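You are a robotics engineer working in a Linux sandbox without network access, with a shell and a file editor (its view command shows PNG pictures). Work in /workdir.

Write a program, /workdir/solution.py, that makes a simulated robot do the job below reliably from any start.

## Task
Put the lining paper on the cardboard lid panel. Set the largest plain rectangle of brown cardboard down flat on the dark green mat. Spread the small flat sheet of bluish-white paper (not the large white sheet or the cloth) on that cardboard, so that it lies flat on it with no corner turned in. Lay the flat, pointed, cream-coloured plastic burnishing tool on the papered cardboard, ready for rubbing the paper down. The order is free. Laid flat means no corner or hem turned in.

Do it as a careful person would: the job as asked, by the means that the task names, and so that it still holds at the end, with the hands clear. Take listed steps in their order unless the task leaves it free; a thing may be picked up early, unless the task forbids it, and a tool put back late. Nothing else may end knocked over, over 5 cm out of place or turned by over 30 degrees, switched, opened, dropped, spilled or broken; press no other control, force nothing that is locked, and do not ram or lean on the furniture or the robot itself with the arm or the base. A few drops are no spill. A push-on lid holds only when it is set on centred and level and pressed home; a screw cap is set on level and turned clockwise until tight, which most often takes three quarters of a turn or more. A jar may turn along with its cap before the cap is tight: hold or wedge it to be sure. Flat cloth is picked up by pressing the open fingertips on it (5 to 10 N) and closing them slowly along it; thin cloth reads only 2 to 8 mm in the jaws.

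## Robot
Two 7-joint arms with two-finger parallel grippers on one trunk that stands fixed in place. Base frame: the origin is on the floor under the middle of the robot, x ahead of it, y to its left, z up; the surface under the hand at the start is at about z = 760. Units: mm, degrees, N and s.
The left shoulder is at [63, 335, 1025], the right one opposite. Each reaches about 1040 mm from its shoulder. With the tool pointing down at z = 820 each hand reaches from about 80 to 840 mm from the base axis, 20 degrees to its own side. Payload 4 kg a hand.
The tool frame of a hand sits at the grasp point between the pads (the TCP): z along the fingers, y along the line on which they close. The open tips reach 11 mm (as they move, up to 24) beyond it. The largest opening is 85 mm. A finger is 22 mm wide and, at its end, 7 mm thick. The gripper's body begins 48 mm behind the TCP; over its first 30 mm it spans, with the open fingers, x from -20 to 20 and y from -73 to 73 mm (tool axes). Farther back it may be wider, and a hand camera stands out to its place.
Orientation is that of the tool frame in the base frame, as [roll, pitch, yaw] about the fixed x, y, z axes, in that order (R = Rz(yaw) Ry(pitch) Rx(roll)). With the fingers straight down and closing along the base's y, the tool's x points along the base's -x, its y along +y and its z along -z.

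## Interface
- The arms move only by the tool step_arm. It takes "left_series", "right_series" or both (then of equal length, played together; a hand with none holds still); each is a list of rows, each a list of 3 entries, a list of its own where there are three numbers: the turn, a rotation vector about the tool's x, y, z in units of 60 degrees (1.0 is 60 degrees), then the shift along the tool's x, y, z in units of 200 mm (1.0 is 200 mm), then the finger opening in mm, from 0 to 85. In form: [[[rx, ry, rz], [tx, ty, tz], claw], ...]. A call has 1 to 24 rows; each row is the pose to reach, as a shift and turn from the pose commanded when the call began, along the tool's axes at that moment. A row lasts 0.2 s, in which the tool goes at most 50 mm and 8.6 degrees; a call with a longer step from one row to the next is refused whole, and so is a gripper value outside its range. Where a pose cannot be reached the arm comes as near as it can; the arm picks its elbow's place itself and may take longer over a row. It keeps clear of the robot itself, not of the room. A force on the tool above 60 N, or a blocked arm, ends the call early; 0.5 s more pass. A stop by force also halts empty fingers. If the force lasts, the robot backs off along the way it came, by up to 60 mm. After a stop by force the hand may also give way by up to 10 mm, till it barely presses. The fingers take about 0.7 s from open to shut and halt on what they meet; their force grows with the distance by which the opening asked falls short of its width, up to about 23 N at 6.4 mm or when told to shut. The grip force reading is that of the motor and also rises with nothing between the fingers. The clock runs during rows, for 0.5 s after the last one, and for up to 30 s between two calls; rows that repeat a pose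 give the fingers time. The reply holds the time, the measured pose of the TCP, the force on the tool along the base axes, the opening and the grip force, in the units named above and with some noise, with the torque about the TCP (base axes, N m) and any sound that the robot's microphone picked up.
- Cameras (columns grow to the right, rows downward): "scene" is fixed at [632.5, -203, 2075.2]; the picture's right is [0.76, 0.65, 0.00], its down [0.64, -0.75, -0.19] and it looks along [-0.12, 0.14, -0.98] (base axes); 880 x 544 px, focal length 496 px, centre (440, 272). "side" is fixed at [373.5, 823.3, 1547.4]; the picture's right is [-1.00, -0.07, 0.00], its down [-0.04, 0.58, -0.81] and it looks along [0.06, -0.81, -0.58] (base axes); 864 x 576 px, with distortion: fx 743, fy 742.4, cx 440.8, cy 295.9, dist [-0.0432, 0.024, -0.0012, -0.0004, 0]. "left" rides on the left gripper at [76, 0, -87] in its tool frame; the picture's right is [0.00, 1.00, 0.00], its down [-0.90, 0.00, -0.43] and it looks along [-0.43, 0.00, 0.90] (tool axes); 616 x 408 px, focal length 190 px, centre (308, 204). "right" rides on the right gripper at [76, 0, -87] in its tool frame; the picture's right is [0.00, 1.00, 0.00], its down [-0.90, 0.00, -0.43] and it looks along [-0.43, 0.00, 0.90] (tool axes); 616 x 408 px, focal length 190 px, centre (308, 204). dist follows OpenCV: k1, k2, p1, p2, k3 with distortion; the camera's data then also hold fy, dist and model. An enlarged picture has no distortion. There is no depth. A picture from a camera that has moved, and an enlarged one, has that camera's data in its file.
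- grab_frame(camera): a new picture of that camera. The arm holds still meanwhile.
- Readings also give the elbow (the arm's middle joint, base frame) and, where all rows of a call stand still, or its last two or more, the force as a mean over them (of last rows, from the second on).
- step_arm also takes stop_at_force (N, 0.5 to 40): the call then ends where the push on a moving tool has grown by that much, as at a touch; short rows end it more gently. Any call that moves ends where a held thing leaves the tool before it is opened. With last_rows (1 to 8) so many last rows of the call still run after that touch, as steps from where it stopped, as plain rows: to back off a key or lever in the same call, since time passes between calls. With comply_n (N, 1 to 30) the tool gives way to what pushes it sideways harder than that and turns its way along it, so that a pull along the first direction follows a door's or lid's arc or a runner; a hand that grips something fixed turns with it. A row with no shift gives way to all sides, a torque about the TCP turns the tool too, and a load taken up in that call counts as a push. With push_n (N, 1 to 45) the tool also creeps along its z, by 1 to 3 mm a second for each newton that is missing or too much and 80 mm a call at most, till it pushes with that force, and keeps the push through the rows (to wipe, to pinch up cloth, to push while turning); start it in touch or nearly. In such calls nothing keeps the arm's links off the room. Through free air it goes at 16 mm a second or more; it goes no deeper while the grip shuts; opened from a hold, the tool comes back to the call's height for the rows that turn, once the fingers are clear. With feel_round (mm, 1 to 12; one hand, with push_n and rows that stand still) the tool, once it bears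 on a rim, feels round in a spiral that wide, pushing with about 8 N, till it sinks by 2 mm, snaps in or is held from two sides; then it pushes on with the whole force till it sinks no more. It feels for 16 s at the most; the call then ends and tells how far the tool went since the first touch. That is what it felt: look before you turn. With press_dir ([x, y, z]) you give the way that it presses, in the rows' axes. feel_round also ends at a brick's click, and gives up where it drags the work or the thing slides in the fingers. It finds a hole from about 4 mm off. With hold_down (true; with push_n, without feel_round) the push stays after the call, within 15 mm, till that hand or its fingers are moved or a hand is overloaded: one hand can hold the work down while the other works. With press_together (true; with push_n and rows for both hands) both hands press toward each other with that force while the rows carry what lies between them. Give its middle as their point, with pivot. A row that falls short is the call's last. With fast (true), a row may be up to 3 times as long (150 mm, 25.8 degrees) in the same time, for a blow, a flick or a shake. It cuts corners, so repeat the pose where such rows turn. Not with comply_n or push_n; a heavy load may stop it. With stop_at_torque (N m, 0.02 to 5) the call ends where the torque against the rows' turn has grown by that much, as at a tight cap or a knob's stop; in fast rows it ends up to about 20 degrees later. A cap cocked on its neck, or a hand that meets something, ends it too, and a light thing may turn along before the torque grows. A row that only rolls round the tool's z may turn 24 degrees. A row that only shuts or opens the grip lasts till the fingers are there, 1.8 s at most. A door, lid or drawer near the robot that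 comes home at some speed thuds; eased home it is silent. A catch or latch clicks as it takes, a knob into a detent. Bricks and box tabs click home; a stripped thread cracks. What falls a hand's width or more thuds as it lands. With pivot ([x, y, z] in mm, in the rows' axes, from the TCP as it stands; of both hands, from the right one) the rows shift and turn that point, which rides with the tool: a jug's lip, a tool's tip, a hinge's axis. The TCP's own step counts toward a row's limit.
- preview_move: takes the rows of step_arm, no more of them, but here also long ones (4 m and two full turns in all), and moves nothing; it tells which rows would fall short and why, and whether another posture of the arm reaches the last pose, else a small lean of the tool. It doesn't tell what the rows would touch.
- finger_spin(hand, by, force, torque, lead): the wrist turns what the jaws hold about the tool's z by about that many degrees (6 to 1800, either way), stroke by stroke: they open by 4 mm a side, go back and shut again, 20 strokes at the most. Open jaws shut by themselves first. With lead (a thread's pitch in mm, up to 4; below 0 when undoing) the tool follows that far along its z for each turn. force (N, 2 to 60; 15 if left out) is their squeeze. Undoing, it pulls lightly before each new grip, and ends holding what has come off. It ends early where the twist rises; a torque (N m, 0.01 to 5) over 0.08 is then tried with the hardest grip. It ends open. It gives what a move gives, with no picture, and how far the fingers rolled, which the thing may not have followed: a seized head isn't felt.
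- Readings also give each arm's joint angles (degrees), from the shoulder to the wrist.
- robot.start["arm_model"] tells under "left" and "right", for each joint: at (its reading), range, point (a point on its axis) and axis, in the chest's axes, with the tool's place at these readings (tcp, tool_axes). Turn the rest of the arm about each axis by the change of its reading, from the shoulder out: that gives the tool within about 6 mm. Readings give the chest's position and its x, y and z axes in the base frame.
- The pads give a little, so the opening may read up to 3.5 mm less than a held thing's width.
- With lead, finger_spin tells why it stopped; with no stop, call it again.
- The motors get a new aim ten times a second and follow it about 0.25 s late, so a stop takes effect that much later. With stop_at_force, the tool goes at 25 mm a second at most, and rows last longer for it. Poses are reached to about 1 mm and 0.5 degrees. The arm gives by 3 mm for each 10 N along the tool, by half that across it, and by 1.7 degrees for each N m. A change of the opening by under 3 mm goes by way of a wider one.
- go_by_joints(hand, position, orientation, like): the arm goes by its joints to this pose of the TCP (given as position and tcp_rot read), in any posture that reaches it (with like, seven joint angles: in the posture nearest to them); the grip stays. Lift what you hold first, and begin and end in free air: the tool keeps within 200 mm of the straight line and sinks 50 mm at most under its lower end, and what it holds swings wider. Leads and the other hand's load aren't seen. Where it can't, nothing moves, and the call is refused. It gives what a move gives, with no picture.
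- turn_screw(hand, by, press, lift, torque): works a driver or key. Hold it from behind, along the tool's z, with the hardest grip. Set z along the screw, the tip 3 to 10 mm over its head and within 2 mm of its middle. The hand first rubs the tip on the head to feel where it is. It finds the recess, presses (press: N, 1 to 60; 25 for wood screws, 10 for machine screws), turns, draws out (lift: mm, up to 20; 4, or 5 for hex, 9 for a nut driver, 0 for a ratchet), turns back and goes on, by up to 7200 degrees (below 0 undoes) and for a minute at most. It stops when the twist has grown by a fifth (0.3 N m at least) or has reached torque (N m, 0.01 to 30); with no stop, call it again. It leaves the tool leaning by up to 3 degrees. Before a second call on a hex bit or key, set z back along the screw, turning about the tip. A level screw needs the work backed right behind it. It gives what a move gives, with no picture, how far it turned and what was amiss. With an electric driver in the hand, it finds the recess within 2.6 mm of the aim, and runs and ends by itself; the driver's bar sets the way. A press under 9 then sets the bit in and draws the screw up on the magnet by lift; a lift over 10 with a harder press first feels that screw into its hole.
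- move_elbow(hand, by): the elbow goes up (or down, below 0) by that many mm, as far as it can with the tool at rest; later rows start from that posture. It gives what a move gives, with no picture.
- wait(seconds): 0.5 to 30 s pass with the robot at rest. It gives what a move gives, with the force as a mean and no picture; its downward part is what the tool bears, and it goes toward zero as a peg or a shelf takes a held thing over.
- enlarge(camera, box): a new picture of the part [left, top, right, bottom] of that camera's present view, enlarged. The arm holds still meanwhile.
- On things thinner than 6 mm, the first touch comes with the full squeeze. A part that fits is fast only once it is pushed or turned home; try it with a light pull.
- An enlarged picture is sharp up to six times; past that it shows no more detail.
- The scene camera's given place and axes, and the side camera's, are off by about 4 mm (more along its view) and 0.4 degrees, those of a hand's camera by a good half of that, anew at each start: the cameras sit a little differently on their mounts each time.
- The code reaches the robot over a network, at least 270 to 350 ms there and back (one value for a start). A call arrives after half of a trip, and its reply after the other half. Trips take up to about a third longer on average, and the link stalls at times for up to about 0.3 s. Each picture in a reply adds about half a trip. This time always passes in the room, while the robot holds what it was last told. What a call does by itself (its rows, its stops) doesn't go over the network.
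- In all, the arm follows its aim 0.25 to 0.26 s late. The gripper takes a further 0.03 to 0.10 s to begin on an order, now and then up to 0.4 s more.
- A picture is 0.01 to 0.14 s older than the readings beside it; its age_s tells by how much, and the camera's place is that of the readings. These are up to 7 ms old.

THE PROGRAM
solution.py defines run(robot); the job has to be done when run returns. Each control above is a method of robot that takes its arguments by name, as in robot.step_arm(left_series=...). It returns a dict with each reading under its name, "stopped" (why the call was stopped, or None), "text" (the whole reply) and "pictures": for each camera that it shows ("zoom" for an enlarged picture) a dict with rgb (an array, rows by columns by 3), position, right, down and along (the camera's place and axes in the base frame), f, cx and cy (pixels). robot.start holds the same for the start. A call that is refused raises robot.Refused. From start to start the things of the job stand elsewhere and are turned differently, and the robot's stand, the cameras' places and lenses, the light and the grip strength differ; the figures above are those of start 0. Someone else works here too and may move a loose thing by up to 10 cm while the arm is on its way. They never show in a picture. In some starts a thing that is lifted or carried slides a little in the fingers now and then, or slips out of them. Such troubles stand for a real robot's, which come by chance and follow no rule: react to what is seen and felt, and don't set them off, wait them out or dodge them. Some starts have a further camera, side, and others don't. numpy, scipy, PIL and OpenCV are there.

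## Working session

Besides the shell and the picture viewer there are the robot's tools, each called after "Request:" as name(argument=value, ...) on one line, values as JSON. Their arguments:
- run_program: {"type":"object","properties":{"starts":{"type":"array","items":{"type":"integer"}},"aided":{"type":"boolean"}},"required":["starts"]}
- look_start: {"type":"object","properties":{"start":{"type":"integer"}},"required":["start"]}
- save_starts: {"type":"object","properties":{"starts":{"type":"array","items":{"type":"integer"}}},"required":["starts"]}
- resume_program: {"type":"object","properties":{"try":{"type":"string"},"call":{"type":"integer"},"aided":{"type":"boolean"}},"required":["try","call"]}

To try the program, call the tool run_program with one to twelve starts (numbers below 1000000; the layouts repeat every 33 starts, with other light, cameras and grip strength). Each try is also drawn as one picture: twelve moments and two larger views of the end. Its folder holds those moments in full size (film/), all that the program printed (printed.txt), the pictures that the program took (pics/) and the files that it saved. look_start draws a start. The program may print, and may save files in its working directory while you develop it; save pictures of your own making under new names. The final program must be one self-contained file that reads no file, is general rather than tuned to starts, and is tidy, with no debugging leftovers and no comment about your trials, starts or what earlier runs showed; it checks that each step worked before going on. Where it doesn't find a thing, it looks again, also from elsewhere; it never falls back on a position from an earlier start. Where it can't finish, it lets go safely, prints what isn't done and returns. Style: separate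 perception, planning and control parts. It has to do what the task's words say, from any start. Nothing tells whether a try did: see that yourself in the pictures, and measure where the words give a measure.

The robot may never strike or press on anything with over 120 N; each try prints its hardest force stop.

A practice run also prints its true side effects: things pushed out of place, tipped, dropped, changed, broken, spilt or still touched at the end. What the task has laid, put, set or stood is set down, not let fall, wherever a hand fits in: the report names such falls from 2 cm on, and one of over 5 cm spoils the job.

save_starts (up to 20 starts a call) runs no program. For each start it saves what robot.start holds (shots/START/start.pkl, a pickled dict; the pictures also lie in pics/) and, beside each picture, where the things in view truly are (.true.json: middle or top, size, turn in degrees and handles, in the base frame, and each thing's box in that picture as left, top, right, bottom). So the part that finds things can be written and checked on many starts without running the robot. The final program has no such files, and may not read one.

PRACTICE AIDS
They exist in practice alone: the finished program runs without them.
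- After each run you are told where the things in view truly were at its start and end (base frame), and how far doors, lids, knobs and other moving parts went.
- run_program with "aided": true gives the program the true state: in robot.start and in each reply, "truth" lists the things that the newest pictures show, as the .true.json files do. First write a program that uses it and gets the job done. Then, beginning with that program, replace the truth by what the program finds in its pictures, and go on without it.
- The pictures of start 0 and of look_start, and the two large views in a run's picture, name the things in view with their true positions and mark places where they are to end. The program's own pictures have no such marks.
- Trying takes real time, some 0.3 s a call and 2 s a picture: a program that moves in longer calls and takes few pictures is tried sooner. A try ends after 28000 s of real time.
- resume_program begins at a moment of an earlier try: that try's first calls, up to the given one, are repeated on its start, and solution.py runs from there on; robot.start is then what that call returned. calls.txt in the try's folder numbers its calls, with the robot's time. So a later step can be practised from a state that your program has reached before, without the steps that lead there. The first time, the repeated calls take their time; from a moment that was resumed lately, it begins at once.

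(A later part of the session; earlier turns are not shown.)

View /workdir/dev/m.png

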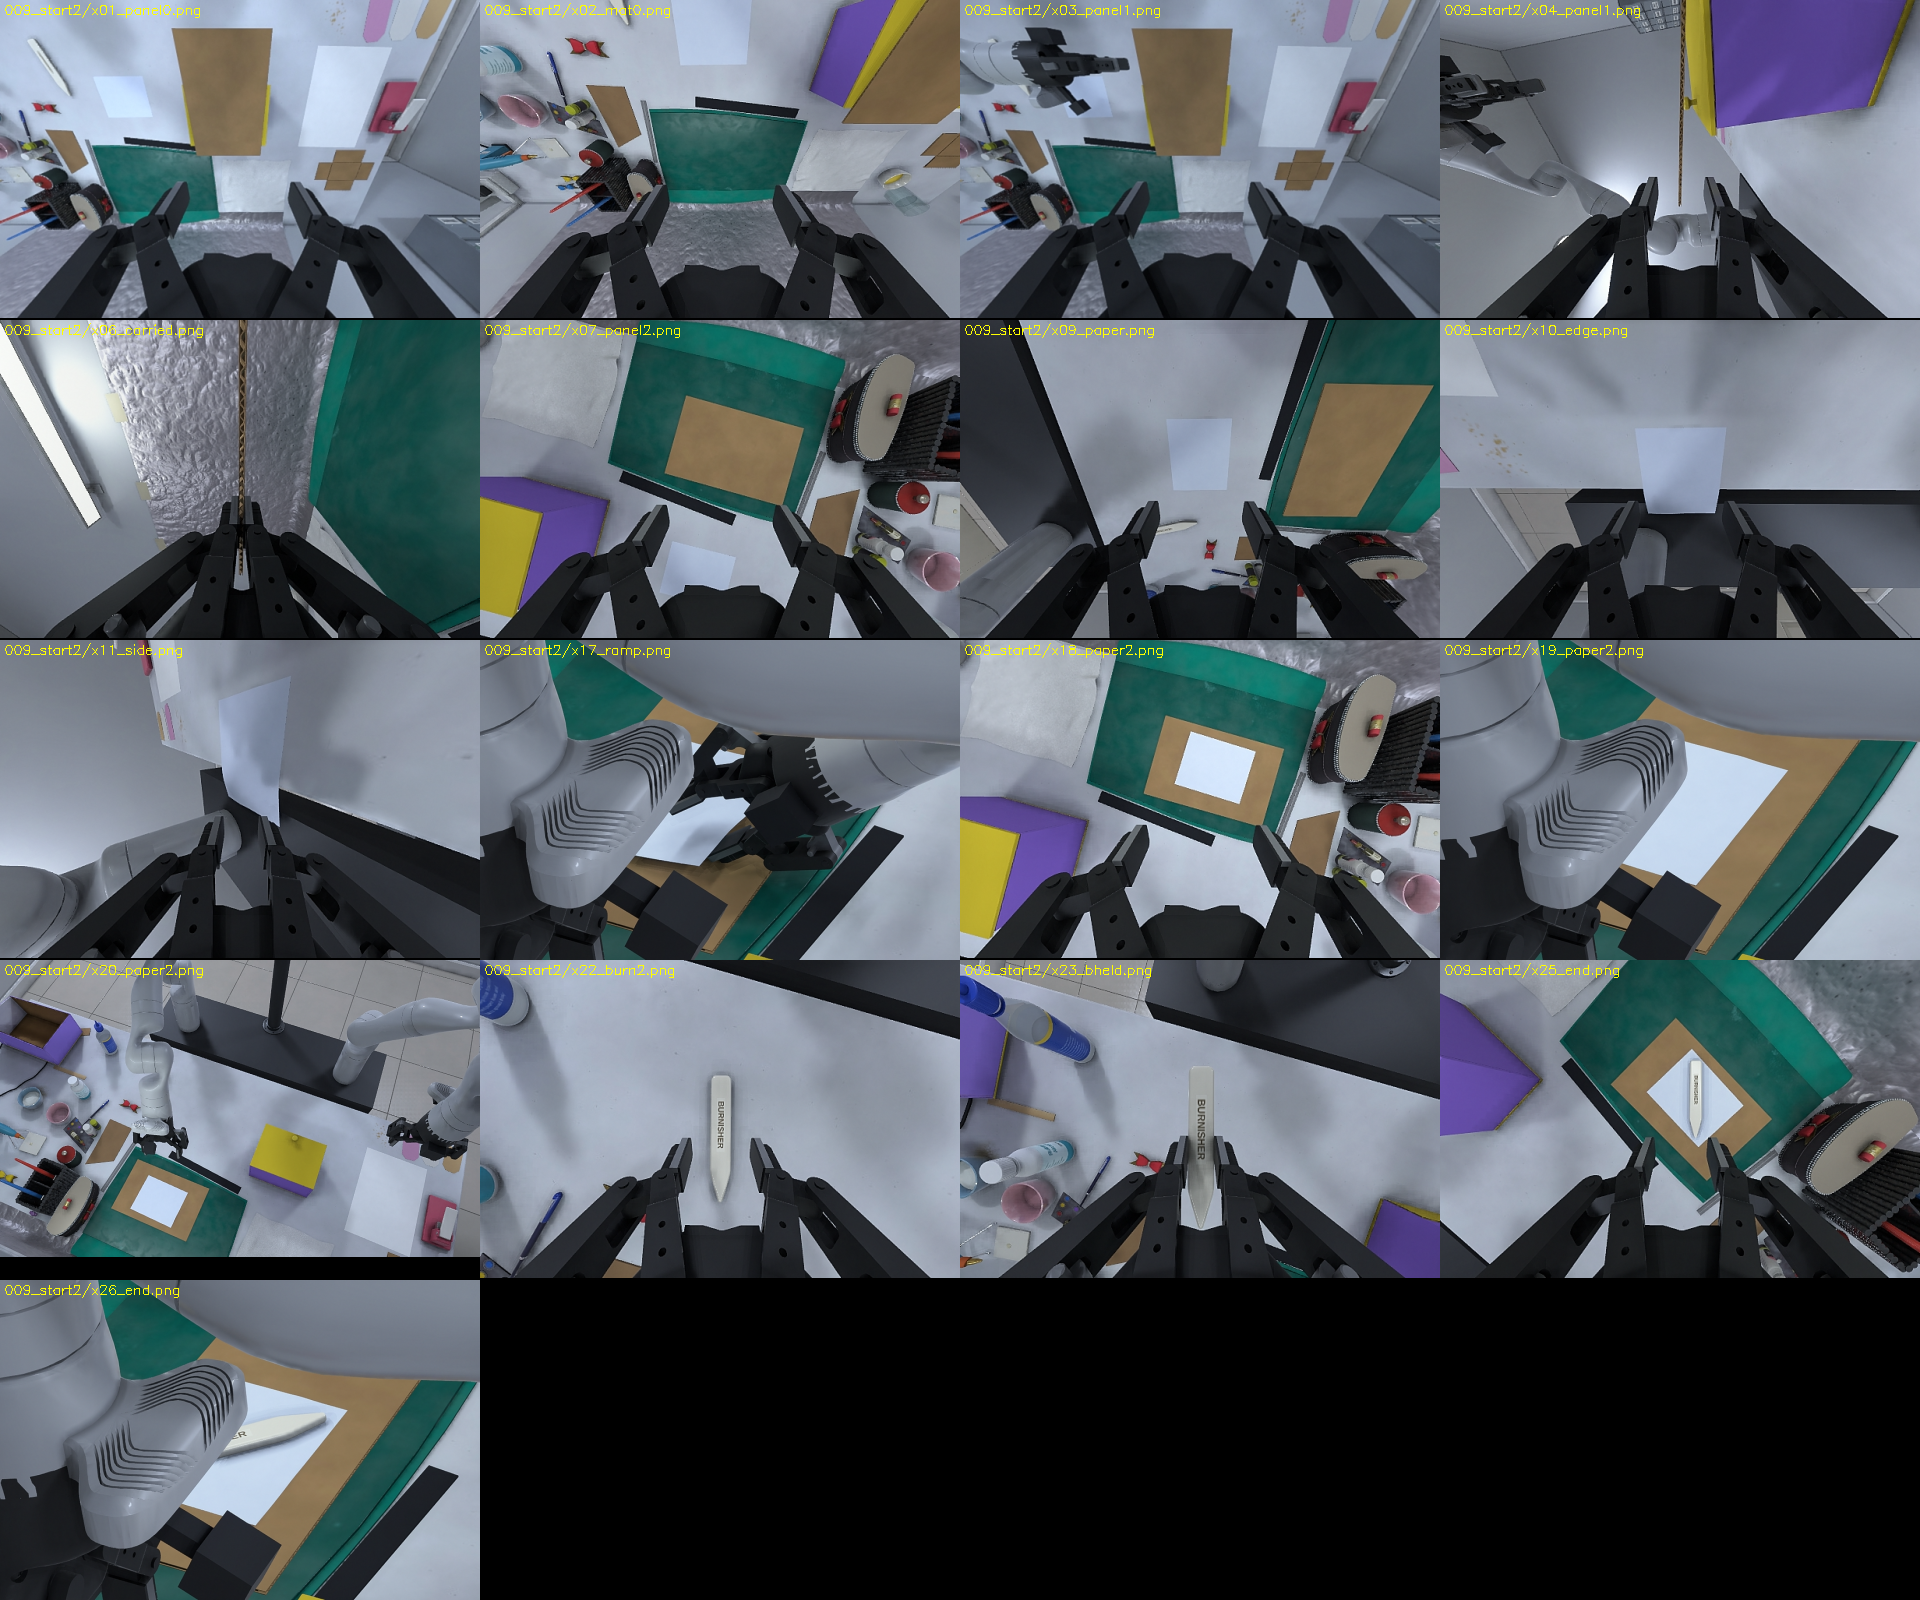

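```bash
cd /workdir; ls; ls dev; cat dev/lib0.py; cat dev/kinc.py
```

```text
dev
pics
runs
shots
solution.py
start0
cam.py
e1.py
e2.py
e3.py
e4.py
e5.py
e6.py
e7.py
kin.py
kinc.py
lib0.py
m.png
m0.png
mont.py
post.py
post2.py
post3.py
summ.py
import numpy as np, cv2
from scipy.spatial.transform import Rotation as Rot
np.set_printoptions(precision=1, suppress=True, linewidth=160)
UP=np.array([0,0,1.])
def unit(v):
    v=np.asarray(v,float); return v/np.linalg.norm(v)
def frame(z,y):
    z=unit(z); y=np.array(y,float); y=unit(y-z*(y@z))
    return np.c_[np.cross(y,z),y,z]
def rz(a): return Rot.from_euler('z',a,degrees=True).as_matrix()
def rotv(ax,a): return Rot.from_rotvec(unit(ax)*np.radians(a)).as_matrix()
class Arm:
    def __init__(s,W,hand):
        s.W=W; s.h=hand; s.claw=85.
    def g(s,k): return s.W.last[s.h+'_'+k]
    @property
    def p(s): return np.array(s.g('position'))
    @property
    def R(s): return Rot.from_euler('xyz',s.g('tcp_rot'),degrees=True).as_matrix()
    def show(s,tag):
        print(f"{tag}: t={s.W.last['t']:.1f} p={s.p} rot={s.g('tcp_rot')} F={s.g('wrist_force')} M={s.g('moment')} w={s.g('grip_width')} gf={s.g('finger_force')} q={s.g('joint angles')} el={s.g('elbow')} stop={s.W.last.get('stopped')}")
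    def send(s,poses,**kw):
        p0,R0=s.p,s.R
        rows=[[ (Rot.from_matrix(R0.T@R).as_rotvec(degrees=True)/60).tolist(), (R0.T@(p-p0)/200).tolist(), float(c)] for p,R,c in poses]
        s.claw=poses[-1][2]
        return s.W.take(s.W.robot.step_arm(**{s.h+'_series':rows},**kw))
    def move(s,p=None,R=None,claw=None,step=35,turn=6.5,**kw):
        p0,R0=s.p,s.R
        p=p0 if p is None else np.array(p,float); R=R0 if R is None else R
        c0=s.claw; c=c0 if claw is None else claw
        rv=Rot.from_matrix(R0.T@R).as_rotvec()
        n=int(max(1,np.ceil(max(np.linalg.norm(p-p0)/step,np.degrees(np.linalg.norm(rv))/turn))))
        poses=[(p0+(p-p0)*t,R0@Rot.from_rotvec(rv*t).as_matrix(),c0+(c-c0)*t) for t in np.arange(1,n+1)/n]
        for i in range(0,n,24):
            r=s.send(poses[i:i+24],**kw)
            if r['stopped']: break
        return r
    def grip(s,c,n=1,**kw):
        c0=s.claw
        rows=[[[0,0,0],[0,0,0],float(c0+(c-c0)*(i+1)/n)] for i in range(n)]
        s.claw=c
        return s.W.take(s.W.robot.step_arm(**{s.h+'_series':rows},**kw))
    def joints(s,p,R,like=None):
        kw={} if like is None else {'like':list(map(float,like))}
        return s.W.take(s.W.robot.go_by_joints(hand=s.h,position=list(map(float,p)),orientation=Rot.from_matrix(R).as_euler('xyz',degrees=True).tolist(),**kw))
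class World:
    def __init__(s,robot):
        s.robot=robot; s.last=dict(robot.start); s.truth={}; s.take(robot.start); s.L=Arm(s,'left'); s.Rr=Arm(s,'right'); s.n=0
    def take(s,r):
        s.last.update(r)
        t=r.get('truth') or []
        if isinstance(t,dict): t=t.get('things',t)
        for x in t:
            if 'top' in x: continue
            s.truth[x['name']]=x
        return r
    def snap(s,cam,name,box=None):
        r=s.take(s.robot.grab_frame(camera=cam) if box is None else s.robot.enlarge(camera=cam,box=list(map(int,box))))
        pic=r['pictures'][cam if box is None else 'zoom']
        s.n+=1; cv2.imwrite(f'x{s.n:02d}_{name}.png',pic['rgb'][:,:,::-1]); return pic
    def zoom(s,cam,name,P,half):
        c=s.robot.start['pictures'].get(cam) or s.snap(cam,'tmp'); d=np.array(P)-c['position']; z=d@c['along']
        u=c['cx']+c['f']*(d@c['right'])/z; v=c['cy']+c['f']*(d@c['down'])/z; h=c['f']*half/z
        H,Wd=c['rgb'].shape[:2]
        return s.snap(cam,name,[max(0,u-h*1.5),max(0,v-h),min(Wd,u+h*1.5),min(H,v+h)])
    def tell(s,*names):
        for n in names:
            print('   TRUE',{k:v for k,v in s.truth.get(n,{}).items() if k not in('box','size')})
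def reach(w):
    return 11-44+np.sqrt(57.5**2-(37-(85-w)/2)**2)
def pit(a,yaw=0):
    a=np.radians(a); return rz(yaw)@frame([np.cos(a),0,-np.sin(a)],-np.array([np.sin(a),0,np.cos(a)]))
DOWN=frame([0,0,-1],[0,1,0])
def lean(a,yaw=0):
    a=np.radians(a); return rz(yaw)@frame([np.sin(a),0,-np.cos(a)],[0,1,0])
class Kin:
    def __init__(s, start, hand):
        m=start['arm_model'][hand]
        s.at=np.array(m['at']); s.rng=np.array(m['range']); s.pt=np.array(m['point'])+np.array(start['chest position']); s.ax=np.array(m['axis']); s.ax/=np.linalg.norm(s.ax,axis=1)[:,None]
        s.tcp=np.array(m['tcp'])+np.array(start['chest position']); s.R=np.array(m['tool_axes']).T
    def fk(s,q):
        R=np.eye(3); t=np.zeros(3); P=[];A=[]
        for i in range(7):
            P.append(R@s.pt[i]+t); A.append(R@s.ax[i])
            r=Rot.from_rotvec(s.ax[i]*np.radians(q[i]-s.at[i])).as_matrix()
            t=t+R@(s.pt[i]-r@s.pt[i]); R=R@r
        return R@s.tcp+t, R@s.R, np.array(P), np.array(A)
    def ik(s,p,R,q,it=60):
        q=np.array(q,float)
        for _ in range(it):
            pp,RR,P,A=s.fk(q)
            e=np.r_[(p-pp)/300,Rot.from_matrix(R@RR.T).as_rotvec()]
            if np.abs(e).max()<1e-3: break
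            J=np.vstack([np.cross(A,pp-P).T/300,A.T])
            free=np.ones(7)
            for _ in range(3):
                Jf=J*free
                dq=Jf.T@np.linalg.solve(Jf@Jf.T+1e-3*np.eye(6),e)
                dq=np.degrees(dq); dq*=min(1,15/np.abs(dq).max())
                bad=((q+dq<s.rng[:,0])|(q+dq>s.rng[:,1]))&(free>0)
                if not bad.any(): break
                free[bad]=0
            q=np.clip(q+dq,s.rng[:,0],s.rng[:,1])
        return q,np.abs(e).max(),P[3]
```

```bash
cd /workdir; cat dev/e7.py; cat dev/cam.py; cat dev/mont.py
```

```text
def run(robot):
    W=World(robot); A=W.Rr; K=Kin(robot.start,'right')
    def hub(q):
        p,R,_,_=K.fk(q); A.joints(p,R,q); A.show('hub')
    def to(q,**kw):
        p,R,_,_=K.fk(q); A.move(p,R,**kw)
    pan=W.truth['lid panel']; c=np.array(pan['centre']); mat=np.array(W.truth['craft mat']['centre']); xe=mat[0]-579
    pc=np.array(W.truth['lining paper']['centre'])
    qA=[25,15,0,100,0,65,-45]; qB=[25,25,0,110,0,-40,-90]
    W.L.move([c[0]+40,c[1]+30,1170],DOWN,step=45); W.snap('left','panel0')
    A.move([mat[0]-200,mat[1]-20,1080],lean(12),step=45); W.snap('right','mat0')
    to(qA[:6]+[100],step=45,turn=8); A.move(None,A.R@rz(170),turn=22)
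    hub(qB)
    t=np.radians(9); n=np.array([np.sin(t),0,np.cos(t)]); u=np.array([np.cos(t),0,-np.sin(t)]); v=np.array([0,1.,0])
    D=6
    R=frame(v,-n); g=c-80*u-(87.5-D)*v
    A.move(g-75*v+[0,0,100],R,40,step=45,turn=8); A.show('pre')
    A.move(g-60*v,R,40); A.show('pre')
    W.snap('left','panel1'); W.snap('right','panel1'); W.tell('lid panel')
    c=np.array(W.truth['lid panel']['centre']); g=c-80*u-(87.5-D)*v
    A.move(g,R,step=15); A.show('in')
    A.grip(0,2); A.show('shut')
    A.move(g+[0,0,50],R,step=15); A.show('lift')
    A.move(g+[0,-60,60],frame(v,-UP),step=20); A.show('level')
    tgt=mat+[-42,-40,1]
    far=np.array([tgt[0]+87.5,tgt[1]+80,765+2]); L=175-D
    def hold(a,up=0): return far+L*np.array([-np.cos(np.radians(a)),0,np.sin(np.radians(a))])+[0,0,up]
    A.move(hold(0,215),pit(0),step=25,turn=5); A.show('over')
    W.snap('scene','carried'); W.snap('right','carried'); W.tell('lid panel')
    A.move(hold(19,8),pit(19),step=20,turn=4); A.show('tilted')
    A.move(hold(19,-10),pit(19),step=2,stop_at_force=1.5); A.show('touch')
    far=A.p+A.R[:,2]*L; far[2]=765
    poses=[]
    N=12; th1=38; w1=40
    depth=D+24
    for s in np.arange(1,N+1)/N:
        th=19+(th1-19)*s; w=4+(w1-4)*min(1,s*1.5)
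        h0=175*np.sin(np.radians(19)); h1=depth*np.sin(np.radians(th1))+7*np.cos(np.radians(th1))+4
        h=h0+(h1-h0)*s
        edge=far+[-np.sqrt(175**2-h*h),0,h]
        Rk=pit(th); poses.append((edge-Rk@[0,w/2,reach(w)-depth],Rk,w))
    A.send(poses); A.show('ramp')
    A.move(A.p-[0,0,12],step=1.5,stop_at_force=2); A.show('tip')
    A.move(A.p+[-32,0,2],step=4); A.show('back')
    A.move(A.p+[-30,0,150],pit(20))
    W.L.move([480,480,1180],DOWN,step=45)
    to(qB,step=45); hub(qA)
    A.move([mat[0]-130,mat[1]-40,980],lean(25,15)@rz(180),85,step=45,turn=8); A.show('view')
    W.snap('right','panel2'); W.snap('scene','panel2'); W.tell('lid panel','lining paper','burnisher'); pan=np.array(W.truth['lid panel']['centre'])
    pc=np.array(W.truth['lining paper']['centre'])
    R0=rz(-90)@DOWN
    A.move(pc+[0,15,200],R0,70,step=45,turn=8); A.show('abovepaper')
    W.snap('right','paper'); W.tell('lining paper','burnisher')
    A.move(pc+[0,15,23],R0,claw=70); A.show('near')
    A.move(pc+[0,15,10],R0,step=2,stop_at_force=2); A.show('touch')
    A.grip(70,2,push_n=3); A.show('press')
    z=A.p[2]; y0=200
    A.move([xe+110,pc[1]+100,z],rz(-135)@DOWN,step=20,turn=5,push_n=3); A.show('drag')
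    z=A.p[2]
    A.move([xe+90,y0+59,z],rz(180)@DOWN,step=20,turn=5,push_n=3); A.show('drag')
    z=A.p[2]
    A.move([xe+21+15,y0+59,z],rz(180)@DOWN,step=10,turn=5,push_n=3); A.show('drag')
    A.move(A.p+[0,0,100],step=20)
    W.snap('right','edge'); W.tell('lining paper')
    to(qA,step=45); hub(qB)
    A.move([xe+60,y0-10,1000],pit(10,90),30,step=45,turn=8); A.show('transit')
    cs=np.array(W.truth['lining paper']['corners']); y0=cs[:,1].min()
    R=pit(36,90); w=30
    def tipat(P,R,w): return np.array(P)-R@[0,w/2,reach(w)]
    A.move(tipat([xe-22,y0-12,800],R,w),R); A.show('side')
    W.snap('right','side'); W.tell('lining paper')
    A.move(tipat([xe-22,y0-12,748],R,w),R,step=6,stop_at_force=4); A.show('low')
    A.move(tipat([xe-22,y0+16,748],R,w),R,step=6); A.show('under')
    W.snap('right','under'); W.tell('lining paper')
    R=pit(15,90)
    A.move(tipat([xe-22,y0+22,785],R,w),R,step=4,turn=2.5); A.show('raised')
    
    A.move(tipat([xe-22,y0+22,785],R,0),R,0,step=3); A.grip(0); A.show('shut')
    A.move(A.p+[0,0,100],step=15); A.show('lifted')
    W.snap('right','lifted'); W.tell('lining paper')
    A.move([xe+50,y0+15,1020],pit(10,90),step=25); A.show('high')
    A.move([xe+300,y0-60,1020],pit(10,45),step=25); A.show('high')
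    fin=np.array([pan[0]-59+2,pan[1]+42,768.])
    A.move(fin+[60,-45,190],pit(15,0),step=25); A.show('over')
    W.snap('right','over'); W.tell('lining paper')
    A.move(fin+[60,-45,130],pit(15,0),step=20)
    A.move(fin+[3,0,50],pit(22,0),step=8); A.show('laid')
    W.snap('right','laid'); W.zoom('side','laid',pan+[-30,0,20],120); W.tell('lining paper')
    poses=[]; e0=A.p+A.R[:,2]*2; depth=22
    e1=fin+[0,0,depth*np.sin(np.radians(38))+7*np.cos(np.radians(38))+4]
    for s in np.arange(1,11)/10:
        th=22+16*s; w=2+38*min(1,s*1.5); Rk=pit(th); poses.append((e0+(e1-e0)*s-Rk@[0,w/2,reach(w)-depth],Rk,w))
    A.send(poses); A.show('ramp')
    W.zoom('side','ramp',pan+[-30,0,20],120); W.tell('lining paper')
    A.move(A.p+[-34,0,0],step=4); A.show('back')
    A.move(A.p+[-30,0,150],pit(20))
    to(qB,step=45); hub(qA)
    A.move([mat[0]-130,mat[1]-40,980],lean(25,15)@rz(180),85,step=45,turn=8); A.show('view')
    W.snap('right','paper2'); W.zoom('side','paper2',pan+[0,0,10],120); W.snap('scene','paper2'); W.tell('lid panel','lining paper','burnisher')
    pc=np.array(W.truth['lining paper']['centre'])
    def plan():
        b=W.truth['burnisher']; bc=np.array(b['centre']); best=None
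        for phi in (b['yaw'],b['yaw']+180):
            phi=(phi+180)%360-180; R=lean(22,phi)@rz(180); p=np.array([bc[0],bc[1],760])-R[:,2]*17+[0,0,4+6]
            q0=np.array(qA,float); q0[6]=np.clip(phi-20,-160,160)
            q,e,_=K.ik(p,R,q0); m=min((q-K.rng[:,0]).min(),(K.rng[:,1]-q).min())-1000*e
            if best is None or m>best[0]: best=(m,phi,p,R,q)
        print('plan',best[0],best[1],best[4]); return best
    _,phi,p,R,q=plan()
    A.move([480,-200,1000],rz(180)@DOWN,step=45,turn=8)
    A.move([480,-200,1000],rz(180+phi/2)@DOWN,turn=22); A.move([480,-200,1000],rz(180+phi)@DOWN,turn=22)
    A.move(p+[0,0,170],R,50,step=45,turn=8); A.show('aboveb'); W.snap('right','burn'); W.tell('burnisher')
    _,phi,p,R,q=plan()
    A.move(p+[0,0,40],R,step=30); W.snap('right','burn2'); W.tell('burnisher')
    A.move(p+[0,0,6],R,step=20)
    A.move(p-[0,0,8],R,step=2,stop_at_force=2); A.show('btouch')
    A.move(A.p+[0,0,3.5]); zp=A.p[2]; A.grip(0); A.show('bshut')
    A.move(A.p+[0,0,170],step=25); A.show('blift'); W.snap('right','bheld'); W.tell('burnisher')
    A.move([480,-200,1000],lean(22,phi)@rz(180),step=35)
    A.move([500,-200,1000],lean(22,(phi+45)/2)@rz(180),step=35,turn=8)
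    R=lean(22,45)@rz(180); p=np.array([pc[0],pc[1],zp+9])-[R[0,2]*17,R[1,2]*17,0]
    A.move([520,-200,1000],R,step=35,turn=8)
    A.move(p+[0,0,70],R,step=35); A.show('bover'); W.snap('right','bover'); W.tell('burnisher')
    A.move(p+[0,0,8],R,step=15)
    A.move(p-[0,0,8],R,step=2,stop_at_force=2); A.show('bdown')
    A.move(A.p+[0,0,1]); A.grip(45,2); A.move(A.p+[0,0,30]); A.move(A.p+[-60,-20,120]); A.show('end')
    W.snap('right','end'); W.zoom('side','end',pan+[0,0,10],120); W.tell('lid panel','lining paper','burnisher')
import numpy as np, cv2, pickle, json, glob
def proj(c,P):
    d=np.asarray(P,float)-c['position']; z=d@c['along']; x=d@c['right']/z; y=d@c['down']/z
    if 'dist' in c:
        k1,k2,p1,p2,k3=c['dist']; r=x*x+y*y; s=1+k1*r+k2*r*r+k3*r**3
        x,y=x*s+2*p1*x*y+p2*(r+2*x*x), y*s+p1*(r+2*y*y)+2*p2*x*y
    return np.stack([c['cx']+c['f']*x,c['cy']+c.get('fy',c['f'])*y],-1)
def ortho(c,z,x0,x1,y0,y1,res=1.):
    xs=np.arange(x1,x0,-res); ys=np.arange(y1,y0,-res)
    X,Y=np.meshgrid(xs,ys,indexing='ij'); uv=proj(c,np.stack([X,Y,np.full_like(X,z)],-1)).astype(np.float32)
    return cv2.remap(c['rgb'],uv[...,0],uv[...,1],cv2.INTER_CUBIC)
def load(s): return pickle.load(open(f'/workdir/shots/{s}/start.pkl','rb'))
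def loadpic(f):
    c={k:(np.array(v) if isinstance(v,list) else v) for k,v in json.load(open(f[:-4]+'.json')).items()}; c['rgb']=cv2.imread(f)[:,:,::-1].copy(); return c
import sys, cv2, numpy as np, glob, os
# usage: mont.py out cols width files...
out=sys.argv[1]; cols=int(sys.argv[2]); w=int(sys.argv[3]); fs=sys.argv[4:]
h=int(w*2/3); ims=[]
for f in fs:
    im=cv2.imread(f); s=min(w/im.shape[1],h/im.shape[0]); im=cv2.resize(im,None,fx=s,fy=s,interpolation=cv2.INTER_AREA if s<1 else cv2.INTER_CUBIC)
    c=np.zeros((h,w,3),np.uint8); c[:min(h,im.shape[0]),:min(w,im.shape[1])]=im[:h,:w]; cv2.putText(c,'/'.join(f.split('/')[-2:])[-34:],(4,14),0,0.45,(0,255,255),1); ims.append(c)
while len(ims)%cols: ims.append(np.zeros((h,w,3),np.uint8))
cv2.imwrite(out,np.vstack([np.hstack(ims[i:i+cols]) for i in range(0,len(ims),cols)]))
```

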